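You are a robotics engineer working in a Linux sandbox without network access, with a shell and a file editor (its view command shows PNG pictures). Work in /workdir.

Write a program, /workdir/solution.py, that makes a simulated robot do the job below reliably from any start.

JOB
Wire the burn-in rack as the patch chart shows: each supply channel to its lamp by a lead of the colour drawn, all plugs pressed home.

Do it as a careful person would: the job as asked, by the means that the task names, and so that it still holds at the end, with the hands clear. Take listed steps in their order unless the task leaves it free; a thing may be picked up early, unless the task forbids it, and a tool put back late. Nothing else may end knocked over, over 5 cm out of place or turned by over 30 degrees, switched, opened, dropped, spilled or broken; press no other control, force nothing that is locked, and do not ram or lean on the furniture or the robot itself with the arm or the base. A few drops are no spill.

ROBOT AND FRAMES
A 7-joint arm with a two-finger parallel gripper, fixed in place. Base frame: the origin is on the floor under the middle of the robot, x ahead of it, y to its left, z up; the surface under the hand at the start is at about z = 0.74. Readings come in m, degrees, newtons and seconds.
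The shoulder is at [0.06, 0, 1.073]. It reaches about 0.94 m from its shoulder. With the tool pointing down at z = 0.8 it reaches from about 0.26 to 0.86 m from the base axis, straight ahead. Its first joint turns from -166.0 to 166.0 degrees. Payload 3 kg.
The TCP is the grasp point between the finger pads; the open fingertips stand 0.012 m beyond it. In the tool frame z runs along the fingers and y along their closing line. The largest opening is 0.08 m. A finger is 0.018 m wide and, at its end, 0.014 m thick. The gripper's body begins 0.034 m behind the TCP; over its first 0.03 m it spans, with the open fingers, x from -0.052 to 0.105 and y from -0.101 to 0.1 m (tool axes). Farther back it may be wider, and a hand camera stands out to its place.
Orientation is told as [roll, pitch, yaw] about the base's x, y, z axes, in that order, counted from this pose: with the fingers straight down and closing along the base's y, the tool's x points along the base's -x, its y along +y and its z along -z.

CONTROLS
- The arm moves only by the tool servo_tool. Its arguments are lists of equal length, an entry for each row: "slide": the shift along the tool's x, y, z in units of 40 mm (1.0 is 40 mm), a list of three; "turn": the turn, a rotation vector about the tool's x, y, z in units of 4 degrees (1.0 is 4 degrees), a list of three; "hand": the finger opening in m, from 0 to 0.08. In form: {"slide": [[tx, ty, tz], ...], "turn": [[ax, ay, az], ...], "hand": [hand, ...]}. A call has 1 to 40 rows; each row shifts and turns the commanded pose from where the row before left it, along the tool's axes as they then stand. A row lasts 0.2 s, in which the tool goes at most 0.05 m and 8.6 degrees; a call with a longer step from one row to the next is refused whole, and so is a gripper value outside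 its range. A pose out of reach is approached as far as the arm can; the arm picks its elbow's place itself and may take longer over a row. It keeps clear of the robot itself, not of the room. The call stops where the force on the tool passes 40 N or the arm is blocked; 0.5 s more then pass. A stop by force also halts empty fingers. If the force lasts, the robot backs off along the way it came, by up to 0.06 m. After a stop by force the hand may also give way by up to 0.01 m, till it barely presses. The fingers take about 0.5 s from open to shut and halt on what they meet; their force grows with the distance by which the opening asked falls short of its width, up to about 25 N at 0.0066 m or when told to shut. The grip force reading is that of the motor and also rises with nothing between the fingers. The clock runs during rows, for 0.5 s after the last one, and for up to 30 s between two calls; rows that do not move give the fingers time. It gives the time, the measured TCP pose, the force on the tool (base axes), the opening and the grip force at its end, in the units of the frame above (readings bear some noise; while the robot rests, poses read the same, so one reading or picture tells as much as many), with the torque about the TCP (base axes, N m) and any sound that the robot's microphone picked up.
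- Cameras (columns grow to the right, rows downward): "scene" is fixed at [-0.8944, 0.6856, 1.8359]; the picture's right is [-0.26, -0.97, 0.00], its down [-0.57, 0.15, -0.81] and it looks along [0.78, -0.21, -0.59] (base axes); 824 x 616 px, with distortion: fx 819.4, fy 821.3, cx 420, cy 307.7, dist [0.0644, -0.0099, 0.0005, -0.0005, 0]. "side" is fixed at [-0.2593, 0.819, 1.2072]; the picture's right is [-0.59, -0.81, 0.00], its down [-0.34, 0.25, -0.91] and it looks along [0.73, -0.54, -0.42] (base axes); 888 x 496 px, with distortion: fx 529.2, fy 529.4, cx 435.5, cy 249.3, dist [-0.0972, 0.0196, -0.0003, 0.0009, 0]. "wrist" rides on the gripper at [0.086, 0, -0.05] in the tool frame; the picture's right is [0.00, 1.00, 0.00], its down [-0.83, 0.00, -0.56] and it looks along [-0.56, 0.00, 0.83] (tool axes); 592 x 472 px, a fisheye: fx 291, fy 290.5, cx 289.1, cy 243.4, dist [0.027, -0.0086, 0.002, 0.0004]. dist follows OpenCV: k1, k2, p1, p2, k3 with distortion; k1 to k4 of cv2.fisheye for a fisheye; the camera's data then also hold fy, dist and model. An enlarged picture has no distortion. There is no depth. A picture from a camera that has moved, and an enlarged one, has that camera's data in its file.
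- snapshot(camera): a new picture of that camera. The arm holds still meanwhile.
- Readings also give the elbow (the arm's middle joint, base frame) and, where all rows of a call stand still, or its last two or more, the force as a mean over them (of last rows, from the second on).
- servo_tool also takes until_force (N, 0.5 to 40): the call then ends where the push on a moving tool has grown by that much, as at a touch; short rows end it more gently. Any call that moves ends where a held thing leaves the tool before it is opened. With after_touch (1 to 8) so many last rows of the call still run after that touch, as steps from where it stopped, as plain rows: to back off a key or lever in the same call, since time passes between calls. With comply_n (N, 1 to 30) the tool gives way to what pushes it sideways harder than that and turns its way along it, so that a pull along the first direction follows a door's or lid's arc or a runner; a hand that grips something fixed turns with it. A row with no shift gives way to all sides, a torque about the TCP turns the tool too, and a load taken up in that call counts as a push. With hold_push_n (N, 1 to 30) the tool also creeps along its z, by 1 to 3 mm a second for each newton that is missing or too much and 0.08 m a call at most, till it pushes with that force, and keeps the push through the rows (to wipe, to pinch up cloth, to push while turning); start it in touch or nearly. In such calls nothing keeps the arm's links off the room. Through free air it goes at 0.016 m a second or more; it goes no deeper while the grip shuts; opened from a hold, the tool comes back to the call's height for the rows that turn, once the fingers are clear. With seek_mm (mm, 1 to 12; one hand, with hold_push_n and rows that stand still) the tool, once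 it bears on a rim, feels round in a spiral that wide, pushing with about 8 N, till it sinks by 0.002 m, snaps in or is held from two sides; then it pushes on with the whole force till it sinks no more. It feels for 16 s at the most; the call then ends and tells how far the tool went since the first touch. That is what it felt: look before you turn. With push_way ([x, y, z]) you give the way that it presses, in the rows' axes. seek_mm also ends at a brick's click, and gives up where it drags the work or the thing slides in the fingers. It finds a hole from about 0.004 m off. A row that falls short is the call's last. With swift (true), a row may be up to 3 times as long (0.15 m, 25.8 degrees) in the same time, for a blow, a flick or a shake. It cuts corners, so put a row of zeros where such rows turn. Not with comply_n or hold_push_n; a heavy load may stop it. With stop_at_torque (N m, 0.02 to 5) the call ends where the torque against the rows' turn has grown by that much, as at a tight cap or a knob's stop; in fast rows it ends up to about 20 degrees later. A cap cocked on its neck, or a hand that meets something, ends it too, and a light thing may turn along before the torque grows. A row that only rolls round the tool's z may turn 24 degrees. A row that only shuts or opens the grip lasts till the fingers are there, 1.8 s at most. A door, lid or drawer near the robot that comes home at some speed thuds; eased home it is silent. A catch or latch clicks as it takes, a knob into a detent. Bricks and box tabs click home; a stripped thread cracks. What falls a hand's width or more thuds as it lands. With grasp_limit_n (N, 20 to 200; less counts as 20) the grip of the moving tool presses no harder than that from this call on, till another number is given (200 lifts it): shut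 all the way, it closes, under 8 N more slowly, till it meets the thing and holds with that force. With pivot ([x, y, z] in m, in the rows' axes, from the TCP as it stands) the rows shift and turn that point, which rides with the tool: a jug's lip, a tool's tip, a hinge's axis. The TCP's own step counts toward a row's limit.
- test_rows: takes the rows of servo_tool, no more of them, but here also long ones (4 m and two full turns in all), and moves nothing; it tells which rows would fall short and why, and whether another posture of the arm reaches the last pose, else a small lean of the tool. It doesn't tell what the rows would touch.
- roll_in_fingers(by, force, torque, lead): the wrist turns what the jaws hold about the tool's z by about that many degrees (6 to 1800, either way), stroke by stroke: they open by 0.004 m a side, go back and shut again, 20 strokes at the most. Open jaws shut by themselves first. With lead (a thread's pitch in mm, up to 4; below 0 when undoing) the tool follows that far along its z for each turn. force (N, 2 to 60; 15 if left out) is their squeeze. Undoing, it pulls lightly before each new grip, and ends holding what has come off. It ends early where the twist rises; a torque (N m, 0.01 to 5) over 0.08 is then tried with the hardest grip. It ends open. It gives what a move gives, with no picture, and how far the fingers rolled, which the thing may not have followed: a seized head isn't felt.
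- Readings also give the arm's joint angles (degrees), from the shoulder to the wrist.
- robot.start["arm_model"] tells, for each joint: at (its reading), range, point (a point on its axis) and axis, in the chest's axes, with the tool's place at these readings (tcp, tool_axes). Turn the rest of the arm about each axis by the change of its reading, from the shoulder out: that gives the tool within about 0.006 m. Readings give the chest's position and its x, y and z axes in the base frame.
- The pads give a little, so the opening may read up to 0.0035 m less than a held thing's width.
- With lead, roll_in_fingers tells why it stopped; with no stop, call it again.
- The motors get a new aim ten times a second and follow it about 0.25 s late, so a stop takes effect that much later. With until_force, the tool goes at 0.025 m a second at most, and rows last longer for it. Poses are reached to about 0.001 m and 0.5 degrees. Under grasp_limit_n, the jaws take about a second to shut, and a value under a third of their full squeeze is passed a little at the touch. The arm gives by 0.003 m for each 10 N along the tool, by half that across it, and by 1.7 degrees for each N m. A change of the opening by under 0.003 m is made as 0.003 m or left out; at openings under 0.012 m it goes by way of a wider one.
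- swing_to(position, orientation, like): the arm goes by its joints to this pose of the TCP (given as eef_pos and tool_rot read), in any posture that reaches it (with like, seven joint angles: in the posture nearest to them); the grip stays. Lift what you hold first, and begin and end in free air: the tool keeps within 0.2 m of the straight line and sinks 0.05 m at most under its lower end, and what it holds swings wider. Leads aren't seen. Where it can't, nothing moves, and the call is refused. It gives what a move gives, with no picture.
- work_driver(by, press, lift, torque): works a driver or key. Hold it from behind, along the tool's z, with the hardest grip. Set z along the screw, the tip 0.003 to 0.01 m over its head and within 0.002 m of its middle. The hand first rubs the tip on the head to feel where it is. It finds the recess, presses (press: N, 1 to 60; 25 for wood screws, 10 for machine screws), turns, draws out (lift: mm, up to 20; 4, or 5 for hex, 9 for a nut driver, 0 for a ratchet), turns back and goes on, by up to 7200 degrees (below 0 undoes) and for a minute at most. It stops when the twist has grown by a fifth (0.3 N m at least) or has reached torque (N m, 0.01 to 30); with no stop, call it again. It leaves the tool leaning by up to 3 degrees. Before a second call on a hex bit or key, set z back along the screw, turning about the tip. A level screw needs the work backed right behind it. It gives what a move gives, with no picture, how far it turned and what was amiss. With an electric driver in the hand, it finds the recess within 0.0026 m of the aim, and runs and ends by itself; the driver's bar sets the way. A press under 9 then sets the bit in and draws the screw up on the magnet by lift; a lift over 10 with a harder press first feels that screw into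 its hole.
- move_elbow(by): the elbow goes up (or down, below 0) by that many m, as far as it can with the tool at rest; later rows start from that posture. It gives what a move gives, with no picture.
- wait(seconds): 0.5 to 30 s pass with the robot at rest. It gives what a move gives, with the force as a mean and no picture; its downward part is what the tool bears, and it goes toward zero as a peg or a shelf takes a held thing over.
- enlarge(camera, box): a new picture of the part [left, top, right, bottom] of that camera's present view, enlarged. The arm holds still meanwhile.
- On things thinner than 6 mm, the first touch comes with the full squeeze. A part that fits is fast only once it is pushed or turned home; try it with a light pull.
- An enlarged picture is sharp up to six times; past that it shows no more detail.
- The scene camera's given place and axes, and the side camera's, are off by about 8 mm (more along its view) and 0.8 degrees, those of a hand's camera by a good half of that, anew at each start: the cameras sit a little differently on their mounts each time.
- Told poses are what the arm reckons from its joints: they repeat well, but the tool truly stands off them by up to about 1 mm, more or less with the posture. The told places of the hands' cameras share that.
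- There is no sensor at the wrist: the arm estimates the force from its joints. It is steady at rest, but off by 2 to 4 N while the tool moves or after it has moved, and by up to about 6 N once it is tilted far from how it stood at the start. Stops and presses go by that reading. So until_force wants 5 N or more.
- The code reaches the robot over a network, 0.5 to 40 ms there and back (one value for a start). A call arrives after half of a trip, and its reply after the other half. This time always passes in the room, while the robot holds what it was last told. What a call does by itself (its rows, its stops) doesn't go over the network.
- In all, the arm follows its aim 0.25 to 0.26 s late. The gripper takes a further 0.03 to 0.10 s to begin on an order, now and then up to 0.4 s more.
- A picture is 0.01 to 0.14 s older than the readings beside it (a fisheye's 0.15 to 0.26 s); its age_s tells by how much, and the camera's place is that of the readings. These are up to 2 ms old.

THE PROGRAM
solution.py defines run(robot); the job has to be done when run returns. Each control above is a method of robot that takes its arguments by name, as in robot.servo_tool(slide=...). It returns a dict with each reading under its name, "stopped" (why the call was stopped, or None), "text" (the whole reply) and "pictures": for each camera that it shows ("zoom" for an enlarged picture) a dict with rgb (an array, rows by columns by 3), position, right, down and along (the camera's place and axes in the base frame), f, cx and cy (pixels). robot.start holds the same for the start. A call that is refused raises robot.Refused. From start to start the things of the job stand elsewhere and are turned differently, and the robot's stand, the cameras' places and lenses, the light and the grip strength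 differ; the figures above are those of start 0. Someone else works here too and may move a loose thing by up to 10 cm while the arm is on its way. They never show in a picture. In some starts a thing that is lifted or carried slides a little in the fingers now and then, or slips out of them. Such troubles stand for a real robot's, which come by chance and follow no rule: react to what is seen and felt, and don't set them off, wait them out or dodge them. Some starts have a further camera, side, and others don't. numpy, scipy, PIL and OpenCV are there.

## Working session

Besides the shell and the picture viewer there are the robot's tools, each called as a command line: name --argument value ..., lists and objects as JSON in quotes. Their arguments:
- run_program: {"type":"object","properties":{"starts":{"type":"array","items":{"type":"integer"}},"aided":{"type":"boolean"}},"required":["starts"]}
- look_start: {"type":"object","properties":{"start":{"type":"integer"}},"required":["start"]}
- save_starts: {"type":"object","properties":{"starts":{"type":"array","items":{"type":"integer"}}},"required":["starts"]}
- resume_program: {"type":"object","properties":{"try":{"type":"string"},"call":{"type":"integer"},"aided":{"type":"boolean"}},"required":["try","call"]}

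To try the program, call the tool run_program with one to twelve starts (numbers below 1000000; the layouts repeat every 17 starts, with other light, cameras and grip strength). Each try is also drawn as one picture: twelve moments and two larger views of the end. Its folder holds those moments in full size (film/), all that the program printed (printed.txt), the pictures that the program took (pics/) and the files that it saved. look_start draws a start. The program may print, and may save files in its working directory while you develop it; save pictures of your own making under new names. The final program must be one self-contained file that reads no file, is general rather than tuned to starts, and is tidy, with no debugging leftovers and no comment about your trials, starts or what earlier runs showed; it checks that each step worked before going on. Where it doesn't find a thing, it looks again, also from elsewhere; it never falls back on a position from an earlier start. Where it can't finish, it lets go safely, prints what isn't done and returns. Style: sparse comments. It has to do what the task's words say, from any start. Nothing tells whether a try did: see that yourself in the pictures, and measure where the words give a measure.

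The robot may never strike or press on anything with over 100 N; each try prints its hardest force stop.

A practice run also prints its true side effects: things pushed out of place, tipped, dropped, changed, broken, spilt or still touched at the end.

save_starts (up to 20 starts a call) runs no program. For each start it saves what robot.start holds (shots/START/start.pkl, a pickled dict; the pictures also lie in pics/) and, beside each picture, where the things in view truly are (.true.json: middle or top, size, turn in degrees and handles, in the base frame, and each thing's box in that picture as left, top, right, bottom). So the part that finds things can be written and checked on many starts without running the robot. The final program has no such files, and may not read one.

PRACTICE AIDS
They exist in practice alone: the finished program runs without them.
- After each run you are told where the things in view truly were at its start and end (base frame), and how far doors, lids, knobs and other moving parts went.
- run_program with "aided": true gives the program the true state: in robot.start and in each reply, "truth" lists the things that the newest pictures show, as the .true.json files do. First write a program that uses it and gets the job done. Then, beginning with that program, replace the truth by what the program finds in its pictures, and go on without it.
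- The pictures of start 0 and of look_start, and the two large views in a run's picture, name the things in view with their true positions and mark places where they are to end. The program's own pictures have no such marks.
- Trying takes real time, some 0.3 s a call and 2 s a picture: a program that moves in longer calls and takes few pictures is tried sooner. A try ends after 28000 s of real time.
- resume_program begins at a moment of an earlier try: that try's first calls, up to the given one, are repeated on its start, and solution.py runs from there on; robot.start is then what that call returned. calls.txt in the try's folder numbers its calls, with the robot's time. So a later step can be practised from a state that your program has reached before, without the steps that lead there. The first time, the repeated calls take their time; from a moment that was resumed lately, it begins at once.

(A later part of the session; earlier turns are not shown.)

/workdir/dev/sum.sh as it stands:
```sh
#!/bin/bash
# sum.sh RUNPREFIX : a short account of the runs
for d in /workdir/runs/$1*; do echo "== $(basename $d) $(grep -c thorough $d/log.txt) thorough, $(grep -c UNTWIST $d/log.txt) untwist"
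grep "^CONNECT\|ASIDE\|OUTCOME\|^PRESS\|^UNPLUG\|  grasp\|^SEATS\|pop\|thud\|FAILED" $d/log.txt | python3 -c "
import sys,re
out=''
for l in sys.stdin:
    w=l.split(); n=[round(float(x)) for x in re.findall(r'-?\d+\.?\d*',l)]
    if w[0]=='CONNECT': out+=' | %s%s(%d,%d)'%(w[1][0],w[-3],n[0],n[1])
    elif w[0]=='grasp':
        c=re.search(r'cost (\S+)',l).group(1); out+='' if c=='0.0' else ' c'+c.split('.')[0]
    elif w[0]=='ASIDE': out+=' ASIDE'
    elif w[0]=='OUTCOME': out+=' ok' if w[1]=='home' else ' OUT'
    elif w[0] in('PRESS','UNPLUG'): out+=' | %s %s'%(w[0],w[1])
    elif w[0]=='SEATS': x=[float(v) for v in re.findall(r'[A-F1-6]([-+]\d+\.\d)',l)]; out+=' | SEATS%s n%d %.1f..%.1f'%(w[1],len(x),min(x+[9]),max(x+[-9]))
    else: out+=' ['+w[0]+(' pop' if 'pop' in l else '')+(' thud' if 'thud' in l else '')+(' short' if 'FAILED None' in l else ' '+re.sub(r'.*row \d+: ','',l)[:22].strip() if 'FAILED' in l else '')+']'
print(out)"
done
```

run_program --starts '[54,55,56,58,59,60]'

```text
start 54: the program ran to its end; ended at 698 s after 424 calls; force stops 0; side effects: none; picture: runs/010_start54/film.png
truly, at the start (base frame, m): red patch lead middle [0.184, 0.585, 0.743]; red plug middle [0.226, 0.706, 0.747], turned -33.0 degrees; red plug middle [0.278, 0.672, 0.747], turned -33.0 degrees; blue patch lead middle [0.305, 0.424, 0.744]; blue plug middle [0.306, 0.552, 0.747], turned -13.0 degrees; blue plug middle [0.366, 0.536, 0.747], turned -18.0 degrees; yellow patch lead middle [0.366, 0.338, 0.744]; yellow plug middle [0.429, 0.447, 0.747], turned -43.0 degrees; yellow plug middle [0.475, 0.405, 0.747], turned -44.0 degrees; yellow patch lead middle [0.443, 0.261, 0.743]; yellow plug middle [0.529, 0.355, 0.747], turned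 -56.0 degrees; yellow plug middle [0.563, 0.303, 0.747], turned -56.0 degrees; red patch lead middle [0.546, 0.239, 0.743]; red plug middle [0.652, 0.32, 0.747], turned -84.0 degrees; red plug middle [0.658, 0.258, 0.747], turned -84.0 degrees; blue patch lead middle [0.597, 0.031, 0.743]
truly, at the end (base frame, m): red patch lead middle [0.318, 0.563, 0.764]; red plug middle [0.353, 0.664, 0.782], turned -45.0 degrees; red plug middle [0.476, 0.54, 0.782], turned -45.0 degrees; blue patch lead middle [0.327, 0.556, 0.761]; blue plug middle [0.293, 0.724, 0.782], turned -45.0 degrees; blue plug middle [0.506, 0.51, 0.782], turned -45.0 degrees; yellow patch lead middle [0.41, 0.446, 0.759]; yellow plug middle [0.413, 0.603, 0.782], turned -44.0 degrees; yellow plug middle [0.565, 0.451, 0.782], turned -46.0 degrees; yellow patch lead middle [0.535, 0.321, 0.759]; yellow plug middle [0.536, 0.481, 0.782], turned -45.0 degrees; yellow plug middle [0.688, 0.327, 0.781], turned -44.0 degrees; red patch lead middle [0.634, 0.245, 0.762]; red plug middle [0.595, 0.421, 0.782], turned -45.0 degrees; red plug middle [0.809, 0.208, 0.782], turned -45.0 degrees; blue patch lead middle [0.605, 0.247, 0.758]
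steps 14 time 698.3 undone 0

start 55: the program ran to its end; ended at 672 s after 399 calls; force stops 0; side effects: none; picture: runs/010_start55/film.png
truly, at the start (base frame, m): red patch lead middle [0.159, 0.404, 0.743]; red plug middle [0.237, 0.505, 0.747], turned -52.0 degrees; red plug middle [0.276, 0.456, 0.747], turned -52.0 degrees; blue patch lead middle [0.279, 0.356, 0.743]; blue plug middle [0.352, 0.461, 0.747], turned -49.0 degrees; blue plug middle [0.393, 0.415, 0.747], turned -49.0 degrees; yellow patch lead middle [0.348, 0.25, 0.743]; yellow plug middle [0.442, 0.338, 0.747], turned -61.0 degrees; yellow plug middle [0.472, 0.283, 0.747], turned -61.0 degrees; yellow patch lead middle [0.481, 0.085, 0.744]; yellow plug middle [0.511, 0.212, 0.747], turned -28.0 degrees; yellow plug middle [0.558, 0.178, 0.747], turned -21.0 degrees; red patch lead middle [0.58, 0.075, 0.744]; red plug middle [0.639, 0.189, 0.747], turned -42.0 degrees; red plug middle [0.685, 0.147, 0.747], turned -43.0 degrees; blue patch lead middle [0.587, -0.007, 0.746]
truly, at the end (base frame, m): red patch lead middle [0.336, 0.374, 0.758]; red plug middle [0.353, 0.522, 0.782], turned -45.0 degrees; red plug middle [0.476, 0.399, 0.782], turned -45.0 degrees; blue patch lead middle [0.332, 0.405, 0.763]; blue plug middle [0.293, 0.582, 0.782], turned -45.0 degrees; blue plug middle [0.506, 0.369, 0.782], turned -47.0 degrees; yellow patch lead middle [0.409, 0.306, 0.758]; yellow plug middle [0.412, 0.462, 0.781], turned -46.0 degrees; yellow plug middle [0.565, 0.31, 0.782], turned -45.0 degrees; yellow patch lead middle [0.532, 0.182, 0.759]; yellow plug middle [0.536, 0.339, 0.782], turned -45.0 degrees; yellow plug middle [0.688, 0.186, 0.781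], turned -45.0 degrees; red patch lead middle [0.632, 0.104, 0.765]; red plug middle [0.595, 0.28, 0.782], turned -45.0 degrees; red plug middle [0.809, 0.066, 0.782], turned -45.0 degrees; blue patch lead middle [0.602, 0.106, 0.758]
steps 13 time 672.4 undone 0

start 56: the program ran to its end; ended at 648 s after 387 calls; force stops 0; side effects: none; picture: runs/010_start56/film.png
truly, at the start (base frame, m): red patch lead middle [0.304, 0.465, 0.743]; red plug middle [0.305, 0.593, 0.747], turned -15.0 degrees; red plug middle [0.365, 0.578, 0.747], turned -15.0 degrees; blue patch lead middle [0.395, 0.263, 0.745]; blue plug middle [0.431, 0.383, 0.747], turned -33.0 degrees; blue plug middle [0.487, 0.356, 0.747], turned -30.0 degrees; yellow patch lead middle [0.44, 0.314, 0.743]; yellow plug middle [0.529, 0.405, 0.747], turned -59.0 degrees; yellow plug middle [0.562, 0.353, 0.747], turned -58.0 degrees; yellow patch lead middle [0.536, 0.211, 0.743]; yellow plug middle [0.614, 0.311, 0.747], turned -51.0 degrees; yellow plug middle [0.652, 0.263, 0.747], turned -55.0 degrees; red patch lead middle [0.54, 0.09, 0.743]; red plug middle [0.558, 0.225, 0.747], turned -15.0 degrees; red plug middle [0.608, 0.187, 0.747], turned -19.0 degrees; blue patch lead middle [0.666, 0.075, 0.743]
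truly, at the end (base frame, m): red patch lead middle [0.396, 0.455, 0.759]; red plug middle [0.423, 0.593, 0.782], turned -45.0 degrees; red plug middle [0.547, 0.469, 0.782], turned -45.0 degrees; blue patch lead middle [0.411, 0.471, 0.765]; blue plug middle [0.363, 0.653, 0.782], turned -44.0 degrees; blue plug middle [0.577, 0.44, 0.782], turned -45.0 degrees; yellow patch lead middle [0.467, 0.409, 0.762]; yellow plug middle [0.483, 0.533, 0.782], turned -45.0 degrees; yellow plug middle [0.636, 0.38, 0.782], turned -45.0 degrees; yellow patch lead middle [0.601, 0.255, 0.759]; yellow plug middle [0.607, 0.41, 0.782], turned -45.0 degrees; yellow plug middle [0.759, 0.257, 0.782], turned -45.0 degrees; red patch lead middle [0.703, 0.176, 0.761]; red plug middle [0.666, 0.35, 0.782], turned -44.0 degrees; red plug middle [0.879, 0.137, 0.782], turned -45.0 degrees; blue patch lead middle [0.671, 0.179, 0.759]
steps 12 time 648.2 undone 0

start 58: the program ran to its end; ended at 742 s after 446 calls; force stops 0; side effects: none; picture: runs/010_start58/film.png
truly, at the start (base frame, m): red patch lead middle [0.023, 0.545, 0.743]; red plug middle [0.115, 0.633, 0.747], turned -60.0 degrees; red plug middle [0.146, 0.58, 0.747], turned -60.0 degrees; blue patch lead middle [0.176, 0.373, 0.743]; blue plug middle [0.188, 0.5, 0.747], turned -20.0 degrees; blue plug middle [0.247, 0.479, 0.747], turned -20.0 degrees; yellow patch lead middle [0.225, 0.41, 0.747]; yellow plug middle [0.308, 0.506, 0.747], turned -57.0 degrees; yellow plug middle [0.342, 0.454, 0.747], turned -57.0 degrees; yellow patch lead middle [0.355, 0.225, 0.743]; yellow plug middle [0.411, 0.339, 0.747], turned -40.0 degrees; yellow plug middle [0.458, 0.299, 0.747],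 turned -40.0 degrees; red patch lead middle [0.464, 0.141, 0.744]; red plug middle [0.514, 0.259, 0.747], turned -38.0 degrees; red plug middle [0.563, 0.221, 0.747], turned -38.0 degrees; blue patch lead middle [0.439, 0.037, 0.743]
truly, at the end (base frame, m): red patch lead middle [0.229, 0.48, 0.759]; red plug middle [0.247, 0.628, 0.782], turned -45.0 degrees; red plug middle [0.37, 0.505, 0.782], turned -45.0 degrees; blue patch lead middle [0.225, 0.514, 0.761]; blue plug middle [0.186, 0.689, 0.782], turned -45.0 degrees; blue plug middle [0.4, 0.475, 0.782], turned -45.0 degrees; yellow patch lead middle [0.298, 0.418, 0.764]; yellow plug middle [0.307, 0.568, 0.782], turned -45.0 degrees; yellow plug middle [0.459, 0.416, 0.782], turned -45.0 degrees; yellow patch lead middle [0.426, 0.288, 0.759]; yellow plug middle [0.43, 0.445, 0.782], turned -45.0 degrees; yellow plug middle [0.582, 0.292, 0.782], turned -45.0 degrees; red patch lead middle [0.527, 0.211, 0.76]; red plug middle [0.489, 0.386, 0.782], turned -45.0 degrees; red plug middle [0.703, 0.172, 0.782], turned -45.0 degrees; blue patch lead middle [0.501, 0.207, 0.761]
steps 15 time 741.7 undone 0

start 59: the program ran to its end; ended at 627 s after 385 calls; force stops 0; side effects: none; picture: runs/010_start59/film.png
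truly, at the start (base frame, m): red patch lead middle [0.229, 0.576, 0.743]; red plug middle [0.281, 0.692, 0.747], turned -39.0 degrees; red plug middle [0.33, 0.654, 0.747], turned -39.0 degrees; blue patch lead middle [0.318, 0.46, 0.744]; blue plug middle [0.381, 0.587, 0.747], turned -31.0 degrees; blue plug middle [0.413, 0.522, 0.747], turned -41.0 degrees; yellow patch lead middle [0.394, 0.432, 0.743]; yellow plug middle [0.47, 0.535, 0.747], turned -49.0 degrees; yellow plug middle [0.51, 0.486, 0.747], turned -51.0 degrees; yellow patch lead middle [0.464, 0.34, 0.743]; yellow plug middle [0.529, 0.45, 0.747], turned -45.0 degrees; yellow plug middle [0.573, 0.407, 0.747], turned -45.0 degrees; red patch lead middle [0.579, 0.26, 0.743]; red plug middle [0.642, 0.371, 0.747], turned -44.0 degrees; red plug middle [0.687, 0.328, 0.747], turned -44.0 degrees; blue patch lead middle [0.666, 0.067, 0.743]
truly, at the end (base frame, m): red patch lead middle [0.371, 0.551, 0.759]; red plug middle [0.388, 0.699, 0.782], turned -45.0 degrees; red plug middle [0.512, 0.575, 0.782], turned -45.0 degrees; blue patch lead middle [0.367, 0.582, 0.764]; blue plug middle [0.328, 0.759, 0.782], turned -45.0 degrees; blue plug middle [0.541, 0.546, 0.782], turned -45.0 degrees; yellow patch lead middle [0.441, 0.485, 0.761]; yellow plug middle [0.448, 0.639, 0.782], turned -45.0 degrees; yellow plug middle [0.601, 0.486, 0.782], turned -45.0 degrees; yellow patch lead middle [0.566, 0.361, 0.76]; yellow plug middle [0.571, 0.516, 0.782], turned -45.0 degrees; yellow plug middle [0.724, 0.363, 0.782], turned -45.0 degrees; red patch lead middle [0.667, 0.283, 0.762]; red plug middle [0.63, 0.456, 0.781], turned -45.0 degrees; red plug middle [0.844, 0.243, 0.782], turned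 -45.0 degrees; blue patch lead middle [0.639, 0.284, 0.756]
steps 12 time 626.9 undone 0

start 60: the program ran to its end; ended at 1509 s after 844 calls; force stops 0; side effects: none; picture: runs/010_start60/film.png
truly, at the start (base frame, m): red patch lead middle [0.143, 0.513, 0.743]; red plug middle [0.235, 0.601, 0.747], turned -60.0 degrees; red plug middle [0.266, 0.547, 0.747], turned -60.0 degrees; blue patch lead middle [0.252, 0.471, 0.744]; blue plug middle [0.341, 0.563, 0.747], turned -57.0 degrees; blue plug middle [0.372, 0.509, 0.747], turned -60.0 degrees; yellow patch lead middle [0.29, 0.379, 0.744]; yellow plug middle [0.403, 0.437, 0.747], turned -75.0 degrees; yellow plug middle [0.418, 0.377, 0.747], turned -77.0 degrees; yellow patch lead middle [0.454, 0.168, 0.744]; yellow plug middle [0.45, 0.297, 0.747], turned -13.0 degrees; yellow plug middle [0.511, 0.28, 0.747], turned -10.0 degrees; red patch lead middle [0.54, 0.153, 0.743]; red plug middle [0.594, 0.267, 0.747], turned -37.0 degrees; red plug middle [0.644, 0.23, 0.747], turned -40.0 degrees; blue patch lead middle [0.671, 0.058, 0.743]
truly, at the end (base frame, m): red patch lead middle [0.344, 0.438, 0.759]; red plug middle [0.353, 0.593, 0.782], turned -45.0 degrees; red plug middle [0.477, 0.468, 0.782], turned -42.0 degrees; blue patch lead middle [0.349, 0.476, 0.763]; blue plug middle [0.293, 0.652, 0.782], turned -43.0 degrees; blue plug middle [0.506, 0.44, 0.782], turned -46.0 degrees; yellow patch lead middle [0.432, 0.395, 0.775]; yellow plug middle [0.412, 0.533, 0.781], turned -123.0 degrees; yellow plug middle [0.565, 0.38, 0.782], turned -46.0 degrees; yellow patch lead middle [0.53, 0.255, 0.759]; yellow plug middle [0.536, 0.41, 0.782], turned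 -45.0 degrees; yellow plug middle [0.688, 0.257, 0.782], turned -45.0 degrees; red patch lead middle [0.632, 0.175, 0.763]; red plug middle [0.595, 0.35, 0.782], turned -45.0 degrees; red plug middle [0.809, 0.137, 0.782], turned -45.0 degrees; blue patch lead middle [0.603, 0.178, 0.757]
steps 30 time 1508.5 undone 0
```

```bash
cd /workdir; dev/sum.sh 010
```

```text
== 010_start54 0 thorough, 1 untwist
 | r1(-60,339) ok | rB(-72,398) c6 ok | b2(-94,179) ok | bA(-125,233) c10 ok | PRESS B | y4(-109,11) ok | yC(-101,102) c16 | yC(-62,129) c19 ok | yD(-118,-124) c6 ok | y3(-104,-63) ok | b6(-170,-290) ok | bE(-155,-351) ok | r5(-44,-175) c22 ok | rF(-84,-222) c6 ok | SEATS424 n12 -0.6..1.2
== 010_start55 0 thorough, 1 untwist
 | y4(-97,26) ok | yC(-81,85) ok | r1(-114,287) ok | rB(-103,346) ok | y3(-120,-52) ok | yD(-108,-113) ok | b6(-80,-307) ok | bE(-153,-337) ok | r5(-45,-157) ok | rF(-43,-220) c7 ok | PRESS D | b2(-61,174) c9 ok | bA(-57,237) ok | SEATS399 n12 -0.1..0.9
== 010_start56 0 thorough, 1 untwist
 | y4(-85,11) ok | yC(-70,72) ok | b2(-136,67) ok | bA(-155,126) c11 ok | r1(-66,310) c11 ok | rB(-97,363) ok | r5(-178,-76) c5 ok | rF(-159,-142) ok | y3(-78,-54) c5 ok | yD(-87,-114) c8 ok | b6(-81,-282) ok | bE(-109,-338) c10 ok [#386 short] | SEATS387 n12 0.4..1.3
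== 010_start58 0 thorough, 1 untwist
 | y3(-101,-41) ok | yD(-96,-103) ok | r5(-85,-171) c11 ok | rF(-77,-232) ok | yC(-56,149) ok | y4(-68,88) ok | r1(-118,317) ok | rB(-99,374) ok | b2(-118,173) c10 ok | bA(-144,230) c12 [#302 the force on the tool] | bA(-145,230) c12 [#323 the force on the tool] | bA(-145,230) c13 ASIDE | bA(-159,262) ok | bE(-168,-260) c1 ok | b6(-190,-201) ok | SEATS446 n12 0.4..1.1
== 010_start59 0 thorough, 1 untwist
 | b6(-170,-277) ok | bE(-134,-330) ok | r5(-65,-133) c6 ok | rF(-64,-194) ok | y3(-89,4) ok | yD(-89,-58) c4 ok | y4(-77,43) c2 ok | yC(-71,106) ok | r1(-86,289) ok | rB(-91,349) ok | b2(-120,134) c11 ok | bA(-97,206) c8 ok [#378 short] [#384 short] | SEATS385 n12 -0.1..0.9
== 010_start60 4 thorough, 1 untwist
 | b6(-39,-306) ok | bE(-45,-367) c9 ok | r5(-72,-122) c10 ok | rF(-63,-183) ok | y3(-153,2) ok | yD(-122,-53) ok | yC(-87,134) ok | y4(-119,81) ok | r1(-107,309) c4 ok | rB(-87,365) ok | bA(-42,267) c10 [#328 the force on the tool] | bA(-42,267) c10 [#349 the force on the tool] [#352 pop] | rB(-24,288) c15 [#369 the force on the tool] OUT [#378 the force on the tool] | rB(-95,332) ASIDE | rB(-112,350) ok | bA(-44,268) c9 ASIDE | bA(-101,308) ok | b2(-58,200) c10 [#497 the force on the tool] | b2(-42,174) c17 [#533 the force on the tool] | b2(-57,218) cinf ASIDE [#555 pop the force on the tool] | b2(-60,208) c17 [#590 the force on the tool] | b2(-45,197) c38 OUT | yC(-38,209) c12 [#651 the force on the tool] | yC(-37,209) c12 ASIDE | b2(-78,75) cinf ASIDE | yC(-155,235) c25 [#728 the force on the tool] | yC(-140,248) c29 | b2(-64,171) c9 ok | yC(-29,133) c26 ASIDE | yC(-165,75) c4 ok | SEATS844 n12 -0.3..1.3
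```

```bash
cd /workdir; ls; ls runs | tail -20; wc -l src/*.py; cat dev/sum.sh
```

```text
__pycache__
dev
pics
runs
shots
solution.py
src
start0
view
006_start1
006_start10
006_start14
007_start0
007_start1
007_start10
008_start0
008_start2
008_start3
008_start4
008_start5
008_start6
009_start4
009_start5
010_start54
010_start55
010_start56
010_start58
010_start59
010_start60
  281 src/a_core.py
  185 src/b_rack.py
  308 src/c_leads.py
  247 src/d_hand.py
  254 src/e_job.py
 1275 total
#!/bin/bash
# sum.sh RUNPREFIX : a short account of the runs
for d in /workdir/runs/$1*; do echo "== $(basename $d) $(grep -c thorough $d/log.txt) thorough, $(grep -c UNTWIST $d/log.txt) untwist"
grep "^CONNECT\|ASIDE\|OUTCOME\|^PRESS\|^UNPLUG\|  grasp\|^SEATS\|pop\|thud\|FAILED" $d/log.txt | python3 -c "
import sys,re
out=''
for l in sys.stdin:
    w=l.split(); n=[round(float(x)) for x in re.findall(r'-?\d+\.?\d*',l)]
    if w[0]=='CONNECT': out+=' | %s%s(%d,%d)'%(w[1][0],w[-3],n[0],n[1])
    elif w[0]=='grasp':
        c=re.search(r'cost (\S+)',l).group(1); out+='' if c=='0.0' else ' c'+c.split('.')[0]
    elif w[0]=='ASIDE': out+=' ASIDE'
    elif w[0]=='OUTCOME': out+=' ok' if w[1]=='home' else ' OUT'
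    elif w[0] in('PRESS','UNPLUG'): out+=' | %s %s'%(w[0],w[1])
    elif w[0]=='SEATS': x=[float(v) for v in re.findall(r'[A-F1-6]([-+]\d+\.\d)',l)]; out+=' | SEATS%s n%d %.1f..%.1f'%(w[1],len(x),min(x+[9]),max(x+[-9]))
    else: out+=' ['+w[0]+(' pop' if 'pop' in l else '')+(' thud' if 'thud' in l else '')+(' short' if 'FAILED None' in l else ' '+re.sub(r'.*row \d+: ','',l)[:22].strip() if 'FAILED' in l else '')+']'
print(out)"
done
```

```bash
cd /workdir; cat src/a_core.py src/b_rack.py
```

```text
"""Wire a burn-in rack as its patch chart shows.

Lengths are in mm and angles in degrees. Once the rack is found, everything is told in the rack's
frame: x into the panels, y to the left along them, z up from the bench.
"""
import itertools
import re
from collections import Counter
from contextlib import suppress
from dataclasses import dataclass, replace
from functools import cached_property

import cv2
import numpy as np
from scipy.ndimage import map_coordinates
from scipy.optimize import least_squares, linear_sum_assignment
from scipy.spatial.transform import Rotation

BENCH_Z = 740.0
UP = np.array([0.0, 0.0, 1.0])
HAND_DOWN = np.diag([-1.0, 1.0, -1.0])
COLOURS = ("red", "yellow", "blue")

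SOCKET_NAMES = "ABC123456DEF"
SOCKET_Y = np.array([365.0, 280, 195, 105, 63, 21, -21, -63, -105, -195, -280, -365])
SOCKET_Z, SOCKET_WIDTH = 42.0, 6.4
SOCKETS = np.column_stack([np.zeros(12), SOCKET_Y, np.full(12, SOCKET_Z)])
CHANNELS, LAMPS = (3, 4, 5, 6, 7, 8), (0, 1, 2, 9, 10, 11)
RACK_TOP, LAMP_FRONT, LAMP_TOP = 75.0, 24.0, 125.0

# A plug, measured from the middle of its body toward the pin.
HALF_WIDTH, NOSE, TIP, TAIL = 7.0, 13.0, 23.0, -23.0
CABLE_RADIUS, CABLE_LENGTH = 2.3, 423.0

TILT = 14.0  # keeps the hand off the lamps and its camera off the bench


class Stuck(Exception):
    """The job cannot go on."""


def heading(yaw):
    return np.array([np.cos(np.radians(yaw)), np.sin(np.radians(yaw)), 0.0])


def bearing(v):
    return float(np.degrees(np.arctan2(v[1], v[0])))


def wrap(angle):
    return (angle + 180.0) % 360.0 - 180.0


def attitude(yaw, pitch=0.0, roll=0.0):
    """Axes whose x points along yaw and rises by pitch."""
    return Rotation.from_euler("xyz", [roll, -pitch, yaw], degrees=True).as_matrix()


def hand_axes(yaw, tilt=0.0, roll=0.0):
    """Tool axes with the camera trailing and the fingers leaning forward by tilt."""
    return attitude(yaw, tilt, roll) @ HAND_DOWN


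def turned(rotvec):
    return Rotation.from_rotvec(rotvec).as_matrix()


def sample(image, uv, outside=0.0):
    uv = np.asarray(uv)
    return map_coordinates(image, [uv[..., 1], uv[..., 0]], order=1, cval=outside)


class View:
    """A picture with its camera's place."""

    def __init__(self, picture, position, axes):
        self.picture, self.position, self.axes = picture, position, axes
        self.rgb = np.asarray(picture["rgb"])
        self.focal = np.array([picture["f"], picture.get("fy", picture["f"])], float)
        self.middle = np.array([picture["cx"], picture["cy"]], float)
        self.fisheye = picture.get("model") == "fisheye"
        self.dist = np.array(picture.get("dist", np.zeros(5)), float)
        self.hidden = None
        self._edges = {}

    def project(self, points):
        c = (np.asarray(points, float) - self.position) @ self.axes
        k, across = self.dist, np.hypot(c[..., 0], c[..., 1]) + 1e-9
        if self.fisheye:
            a = np.minimum(np.arctan2(across, c[..., 2]), 1.6)
            r = a * (1 + a**2 * (k[0] + a**2 * (k[1] + a**2 * (k[2] + a**2 * k[3]))))
        else:
            a = np.minimum(across / np.maximum(c[..., 2], 1e-6), 1.6)
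            r = a * (1 + a**2 * (k[0] + a**2 * k[1]))
        return c[..., :2] * (r / across)[..., None] * self.focal + self.middle

    def rays(self, uv):
        flat = ((np.asarray(uv, float) - self.middle) / self.focal).reshape(-1, 1, 2)
        undistort = cv2.fisheye.undistortPoints if self.fisheye else cv2.undistortPoints
        flat = undistort(flat, np.eye(3), self.dist).reshape(-1, 2)
        rays = np.column_stack([flat, np.ones(len(flat))]) @ self.axes.T
        return rays / np.linalg.norm(rays, axis=1, keepdims=True)

    def on_level(self, uv, z):
        rays = self.rays(uv)
        return self.position + rays * ((z - self.position[2]) / np.minimum(rays[:, 2:], -1e-3))

    def pixel_size(self, points):
        return np.linalg.norm(points - self.position, axis=-1) / self.focal[0]

    def warp(self, image, points):
        uv = self.project(points).astype(np.float32)
        return cv2.remap(image, uv[..., 0], uv[..., 1], cv2.INTER_LINEAR)

    def shows(self, points):
        """Whether the points lie in the picture, away from its rim and from the hand."""
        uv = self.project(points)
        seen = np.all((uv > 2) & (uv < np.array(self.rgb.shape[1::-1]) - 3), axis=-1)
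        if self.fisheye:
            off = (uv - self.middle) / self.focal
            seen &= (np.linalg.norm(off, axis=-1) < 0.99) & (off[..., 1] < 0.28)
        return seen & ~self.hidden(points) if self.hidden else seen

    @cached_property
    def grey(self):
        return cv2.GaussianBlur(cv2.cvtColor(self.rgb, cv2.COLOR_RGB2GRAY).astype(np.float32), (0, 0), 0.6)

    @cached_property
    def tint(self):
        """For each colour, how far each pixel has it: 0.5 at a lead's outline."""
        r, g, b = cv2.split(cv2.GaussianBlur(self.rgb.astype(np.float32), (0, 0), 0.6))
        bright = np.maximum(np.maximum(r, g), b) + 6
        strength = {"red": ((r - np.maximum(g, b)) / bright - 0.34) / 0.4,
                    "yellow": ((np.minimum(r, g) - b) / bright - 0.37) / 0.3,
                    "blue": ((b - np.maximum(r, g)) / bright - 0.17) / 0.4}
        return {colour: np.clip(0.5 + s, 0, 1) for colour, s in strength.items()}

    @cached_property
    def other_tints(self):
        return {colour: np.maximum(*(self.tint[c] for c in COLOURS if c != colour)) for colour in COLOURS}

    def edges(self, colour):
        """Distance in pixels to that colour's outline (negative inside) and to the other colours."""
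        if colour not in self._edges:
            fine = cv2.resize(self.tint[colour], None, fx=2, fy=2, interpolation=cv2.INTER_LINEAR) > 0.5
            signed = np.where(fine, 0.5 - distance_to(~fine), distance_to(fine) - 0.5)
            self._edges[colour] = (cv2.resize(signed, self.rgb.shape[1::-1], interpolation=cv2.INTER_AREA) / 2,
                                   distance_to(self.other_tints[colour] > 0.5))
        return self._edges[colour]


def distance_to(mask):
    return np.minimum(cv2.distanceTransform((~mask).astype(np.uint8), cv2.DIST_L2, cv2.DIST_MASK_PRECISE), 1e3)


class Arm:
    """The robot, moved and read in a frame of our choice."""

    def __init__(self, robot):
        self.robot, self.reply = robot, robot.start
        self.camera_error = np.zeros(6)
        self.opening, self.heard = self.gap, ""
        self.use_base_frame()
        view = self.view_of(robot.start["pictures"]["wrist"])
        self.camera = View(view.picture, (view.position - self.position) @ self.axes, self.axes.T @ view.axes)

    def use_base_frame(self):
        self.origin, self.turn = np.array([0.0, 0.0, BENCH_Z]), np.eye(3)
        self.aim_at_rest()

    def shift_frame(self, origin, yaw):
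        self.origin, self.turn = self.origin + self.turn @ origin, self.turn @ attitude(yaw)
        self.aim_at_rest()

    def aim_at_rest(self):
        self.aim, self.aim_axes = self.position, self.axes

    @property
    def position(self):
        return (np.array(self.reply["eef_pos"]) * 1000 - self.origin) @ self.turn

    @property
    def axes(self):
        return self.turn.T @ Rotation.from_euler("xyz", self.reply["tool_rot"], degrees=True).as_matrix() @ HAND_DOWN

    @property
    def yaw(self):
        return bearing(self.axes[:, 1]) - 90.0

    @property
    def force(self):
        return np.array(self.reply["contact_force"]) @ self.turn

    @property
    def gap(self):
        return self.reply["finger_gap"] * 1000

    def rows(self, poses, step, swing):
        rows, (place, axes) = [], (self.aim, self.aim_axes)
        for goal, goal_axes in poses:
            rotvec = Rotation.from_matrix(axes.T @ goal_axes).as_rotvec()
            count = int(np.ceil(max(np.linalg.norm(goal - place) / step,
                                    np.degrees(np.linalg.norm(rotvec)) / swing, 1e-6)))
            for i in range(count):
                slide = (goal - place) @ axes @ turned(rotvec * i / count) / count
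                rows.append(((slide / 40).tolist(), (np.degrees(rotvec) / count / 4).tolist()))
            place, axes = goal, goal_axes
        return rows

    def follow(self, poses, opening=None, step=45.0, swing=8.0, rest=2, **options):
        """Go through the poses; False if the arm was stopped or fell short."""
        poses = [(np.array(place, float), axes) for place, axes in poses]
        self.opening = self.opening if opening is None else opening
        rows = self.rows(poses, step, swing) + [([0, 0, 0], [0, 0, 0])] * rest
        self.heard = ""
        for first in range(0, len(rows), 40):
            slides, turns = zip(*rows[first:first + 40])
            self.reply = self.robot.servo_tool(slide=list(slides), turn=list(turns),
                                               hand=[self.opening / 1000] * len(slides), **options)
            self.heard += " ".join(re.findall(r"heard: (.*)", self.reply["text"]))
            if self.reply["stopped"]:
                self.aim_at_rest()
                return False
        self.aim, self.aim_axes = poses[-1]
        slack = Rotation.from_matrix(self.aim_axes.T @ self.axes).as_rotvec()
        if np.linalg.norm(self.position - self.aim) > 15 or np.linalg.norm(slack) > 0.09:
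            self.aim_at_rest()
            return False
        if rest and np.linalg.norm(self.force) < 5:  # in free air, what is left over is drift of the aim
            drift = self.position - self.aim
            self.aim = self.aim + drift * (0.5 if np.linalg.norm(drift) < 2 else 0.9)
            self.aim_axes = self.aim_axes @ turned(slack / 2)
        return True

    def go(self, place=None, axes=None, **options):
        return self.follow([(self.aim if place is None else place, self.aim_axes if axes is None else axes)], **options)

    def grip(self, opening):
        return self.go(opening=opening, rest=3)

    def untwist(self):
        """In free air, bring the elbow back over the arm if it has wandered to one side."""
        place, angles = list(self.reply["eef_pos"]), list(self.reply["tool_rot"])
        if abs(self.reply["joint angles"][2]) > 50:
            with suppress(self.robot.Refused):
                self.reply = self.robot.swing_to(position=place, orientation=angles,
                                                 like=[bearing(place), 0, 0, 120, 0, 60, bearing(place) - angles[2]])
            self.aim_at_rest()
            dbg('UNTWIST', self.reply['joint angles'])  #DBG

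    def look_from(self, place, axes):
        self.go(place, axes, rest=3)
        return self.look()

    def view_of(self, picture, on_hand=True):
        position = (np.array(picture["position"]) * 1000 - self.origin) @ self.turn
        u, _, vt = np.linalg.svd(np.array([picture["right"], picture["down"], picture["along"]]).T)
        view = View(picture, position, self.turn.T @ u @ vt)
        view.tool_axes = self.axes
        return remounted(view, self.camera_error) if on_hand else view

    def look(self):
        return self.view_of(self.robot.snapshot(camera="wrist")["pictures"]["wrist"])

    def look_closely(self, points, margin):
        """An enlarged picture of those points."""
        uv = self.camera.project((points - self.position) @ self.axes)
        low = np.maximum(uv.min(axis=0) - margin, 0)
        high = np.minimum(uv.max(axis=0) + margin, self.camera.rgb.shape[1::-1])
        box = [int(v) for v in (*low, *high)]
        return self.view_of(self.robot.enlarge(camera="wrist", box=box)["pictures"]["zoom"])


def remounted(view, error):
    """The view of a hand camera that is off by error: a shift and a rotation vector, in tool axes."""
    tool = view.tool_axes
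    moved = View(view.picture, view.position + tool @ error[:3], turned(tool @ np.radians(error[3:])) @ view.axes)
    moved.tool_axes = tool
    return moved


# The rack and its chart

def socket_spots(view):
    """Pixel centres of small dark round spots that could be sockets."""
    light = cv2.morphologyEx(view.grey, cv2.MORPH_CLOSE, np.ones((21, 21), np.uint8))
    dark = 1 - view.grey / np.maximum(light, 1)
    _, _, stats, centres = cv2.connectedComponentsWithStats(((dark > 0.33) & (light > 35)).astype(np.uint8))
    widths = SOCKET_WIDTH / view.pixel_size(view.on_level(centres, SOCKET_Z))
    spots = []
    for (x, y, w, h, area), width in zip(stats[1:], widths[1:]):
        inside = min(x, y) >= 2 and x + w + 2 <= dark.shape[1] and y + h + 2 <= dark.shape[0]
        if inside and area >= 3 and area > 0.5 * w * h and 0.5 * width < max(w, h) < 1.5 * width + 1:
            weight = np.clip(dark[y - 2:y + h + 2, x - 2:x + w + 2] - 0.15, 0, None)
            rows, columns = np.mgrid[y - 2:y + h + 2, x - 2:x + w + 2]
            spots.append([np.average(columns, weights=weight), np.average(rows, weights=weight)])
    return np.array(spots).reshape(-1, 2)


def socket_row(view):
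    """The middle and yaw of the row of sockets in a view, or None."""
    spots = socket_spots(view)
    if len(spots) < 8:
        return None
    places = view.on_level(spots, SOCKET_Z)[:, :2]
    best, found = 7.0, None
    for (a, b), (i, j) in itertools.product(itertools.permutations(places, 2), ((3, 8), (3, 7), (4, 8), (4, 7))):
        left = (a - b) / (SOCKET_Y[i] - SOCKET_Y[j])
        middle = a - SOCKET_Y[i] * left
        if abs(np.linalg.norm(left) - 1) < 0.1 and (middle - view.position[:2]) @ [left[1], -left[0]] > 0:
            miss = np.linalg.norm((middle + SOCKET_Y[:, None] * left)[:, None] - places, axis=2).min(axis=1)
            score = np.exp(-(miss / 7) ** 2).sum()
            if score > best:
                best, found = score, (np.array([*middle, 0.0]), bearing(left) - 90.0)
    return found


def middle_of_leads(arm):
    places = []
    for name, picture in arm.robot.start["pictures"].items():
        view = arm.view_of(picture, on_hand=name == "wrist")
        rows, columns = np.nonzero(np.maximum(view.tint["red"], view.tint["yellow"]) > 0.8)
        if len(rows):
            found = view.on_level(np.column_stack([columns, rows]), CABLE_RADIUS)
            places.append(found[np.linalg.norm(found[:, :2], axis=1) < 900])
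    cells = np.unique(np.round(np.vstack(places or [np.empty((0, 3))]) / 10), axis=0) * 10
    return np.median(cells, axis=0) * [1, 1, 0] if len(cells) > 30 else arm.position * [1, 1, 0]


SURVEY = [((-130, 0, 170), (0, 0, 0)), ((-120, 190, 130), (30, 15, 0)), ((-120, 220, 130), (-30, 15, 0)),
          ((-150, 0, 170), (0, 50, 0)), ((-120, -220, 130), (30, 15, 0)), ((-120, -190, 130), (-30, 15, 0)),
          ((-130, 0, 180), (0, 15, 25)), ((-130, 0, 180), (0, 15, -25)), ((-100, 0, 100), (0, 8, 0))]


def survey_rack(arm):
    """Fit the rack's place and the hand camera's mounting to the sockets seen from many sides."""
    views = [arm.look_from(place, hand_axes(*angles)) for place, angles in SURVEY]
    spots = [socket_spots(view) for view in views]

    def sockets(guess):
        return SOCKETS @ attitude(guess[9]).T + guess[6:9]

    def residuals(guess, matches):
        errors = guess[10:].reshape(-1, 3)
        misses = [(remounted(view, guess[:6] + np.r_[error, 0, 0, 0]).project(sockets(guess)[which]) - uv) / 0.25
                  for view, error, (which, uv) in zip(views, errors, matches)]
        return np.concatenate([np.vstack(misses).ravel(), guess[:3] / 5, guess[3:6] / 0.5, guess[10:] / 0.25])

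    guess = np.zeros(10 + 3 * len(views))
    for gate in (14.0, 5.0, 1.5):
        matches = []
        for view, uv in zip(views, spots):
            view, uv = remounted(view, guess[:6]), np.vstack([uv, [-1e3, -1e3]])
            miss = np.linalg.norm(view.project(sockets(guess))[:, None] - uv, axis=2)
            size = view.pixel_size(sockets(guess))
            which = np.flatnonzero((miss.min(axis=1) * size < gate) & (size < 1.4))
            matches.append((which, uv[miss.argmin(axis=1)[which]]))
        guess = least_squares(residuals, guess, loss="soft_l1", args=(matches,), max_nfev=40).x
    sightings = np.bincount(np.concatenate([which for which, _ in matches]), minlength=12)
    dbg("survey", np.round(guess[:10], 2), sightings, np.abs(guess[10:]).max())  #DBG
    if sightings.sum() < 36 or sightings.min() < 1:
        return False
    arm.camera_error = arm.camera_error + guess[:6]
    arm.shift_frame(guess[6:9], guess[9])
    return True


def glyph(patch):
    """The printed sign in the middle of a patch, scaled to a unit vector; None if there is none."""
    dark = np.clip(1 - patch / max(np.percentile(patch, 80), 1), 0, 1)
    _, labels, stats, _ = cv2.connectedComponentsWithStats((dark > max(0.2, dark.max() / 2)).astype(np.uint8))
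    rim = np.concatenate([labels[0], labels[-1], labels[:, 0], labels[:, -1]])
    areas = np.where(np.isin(np.arange(len(stats)), [0, *rim]), 0, stats[:, 4])
    if areas.max() < 0.01 * patch.size:
        return None
    x, y, w, h = stats[areas.argmax(), :4]
    shape = cv2.GaussianBlur(cv2.resize(dark[y:y + h, x:x + w], (20, 24), interpolation=cv2.INTER_AREA), (0, 0), 1.0)
    shape = shape.ravel() - shape.mean()
    return shape / np.linalg.norm(shape)


def socket_labels(arm):
    """The sign printed over each socket."""
    up, left = np.mgrid[36:10:-0.4, 14:-14:-0.4]
    grids, labels = SOCKETS[:, None, None] + np.stack([0 * up, left, up], axis=-1), []
    for panel in np.split(grids, [3, 9]):
        arm.go((-110, 0.9 * panel[..., 1].mean(), 150), hand_axes(0, 25), rest=3)
        view = arm.look_closely(panel.reshape(-1, 3), 10)
        labels += [glyph(view.warp(view.grey, grid)) for grid in panel]
    return labels


def chart_bars(view):
    """The chart's rows from the top, as (colour, left end, right end) in pixels of the inverted view."""
    bars = []
    for colour in COLOURS:
        count, labels, stats, centres = cv2.connectedComponentsWithStats((view.tint[colour] > 0.7).astype(np.uint8))
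        behind = view.on_level(centres, RACK_TOP)[:, 0] > 70
        for i in range(1, count):
            w, h, area = stats[i, 2:]
            if behind[i] and w > 0.04 * labels.shape[1] and w > 3 * h and area > 0.3 * w * h:
                rows, columns = np.nonzero(labels == i)
                line = np.polyfit(columns, rows, 1)
                bars.append((colour, *(np.array([u, np.polyval(line, u)]) for u in (columns.max(), columns.min()))))
    rows = []
    for (colour, a, b), (other, c, d) in itertools.permutations(bars, 2):
        off_line = max(abs(np.interp(p[0], [d[0], a[0]], [d[1], a[1]]) - p[1]) for p in (b, c))
        if colour == other and b[0] > c[0] and off_line < 0.008 * (a[0] - d[0]):
            rows.append((colour, a, d))
    return sorted(rows, key=lambda row: -row[1][1])


def match_signs(signs, labels, sockets):
    """Which socket each sign names; None if that isn't clear. One may follow from the others."""
    alike = np.array([[0.0 if sign is None or labels[s] is None else sign @ labels[s] for s in sockets]
                      for sign in signs])
    rows, columns = linear_sum_assignment(-alike)
    dbg("signs", np.round(alike[rows, columns], 2), np.round(np.sort(alike, axis=1)[:, -2], 2))  #DBG
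    sure = (alike[rows, columns] > 0.75) & (alike.argmax(axis=1) == columns)
    return [sockets[c] for c in columns] if sure.sum() >= len(sockets) - 1 else None


def chart_rows(view, labels):
    """The chart as (channel socket, lamp socket, colour) rows, or None."""
    bars = chart_bars(view)
    if len(bars) != len(CHANNELS):
        return None
    corners = np.float32([[side, row] for row in range(len(bars)) for side in (0, 1)])
    to_picture, _ = cv2.findHomography(corners, np.float32([end for _, *ends in bars for end in ends]))
    down, across = np.mgrid[-0.42:0.42:0.014, 0.025:0.2:0.003]
    named = []
    for sockets, columns in ((CHANNELS, -across[:, ::-1]), (LAMPS, 1 + across)):
        signs = []
        for row in range(len(bars)):
            uv = cv2.perspectiveTransform(np.stack([columns, down + row], axis=-1), to_picture)
            signs.append(glyph(sample(view.grey, uv)))
        named.append(match_signs(signs, labels, sockets))
    return list(zip(*named, (colour for colour, _, _ in bars))) if all(named) else None


def read_chart(arm, labels):
    sheet = np.array([[x, y, z] for x, z in ((110, 40), (230, 260)) for y in (-235, 235)], float)
    for place, tilt in (((0, 0, 360), 24), ((-70, 0, 330), 35), ((-20, -90, 360), 28), ((-20, 90, 360), 28)):
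        arm.go(place, hand_axes(0, tilt), rest=3)
        rows = chart_rows(arm.look_closely(sheet, 5), labels)
        if rows:
            return rows
    return None


def find_rack(arm):
    """Look about from over the leads till the rack is found; take up its frame and return its chart."""
    middle = middle_of_leads(arm)
    middle *= min(1.0, 560 / np.linalg.norm(middle))
    for turn, height in ((0, 220), (0, 170), (25, 220), (-25, 220), (50, 260), (-50, 260)):
        arm.use_base_frame()
        arm.go(attitude(turn / 2) @ middle + height * UP, hand_axes(bearing(middle) + turn, 15), opening=80, rest=3)
        row = socket_row(arm.look())
        if row:
            arm.shift_frame(*row)
            chart = survey_rack(arm) and read_chart(arm, socket_labels(arm))
            if chart:
                return chart
    raise Stuck("the rack or its chart could not be made out, so nothing is wired")
```

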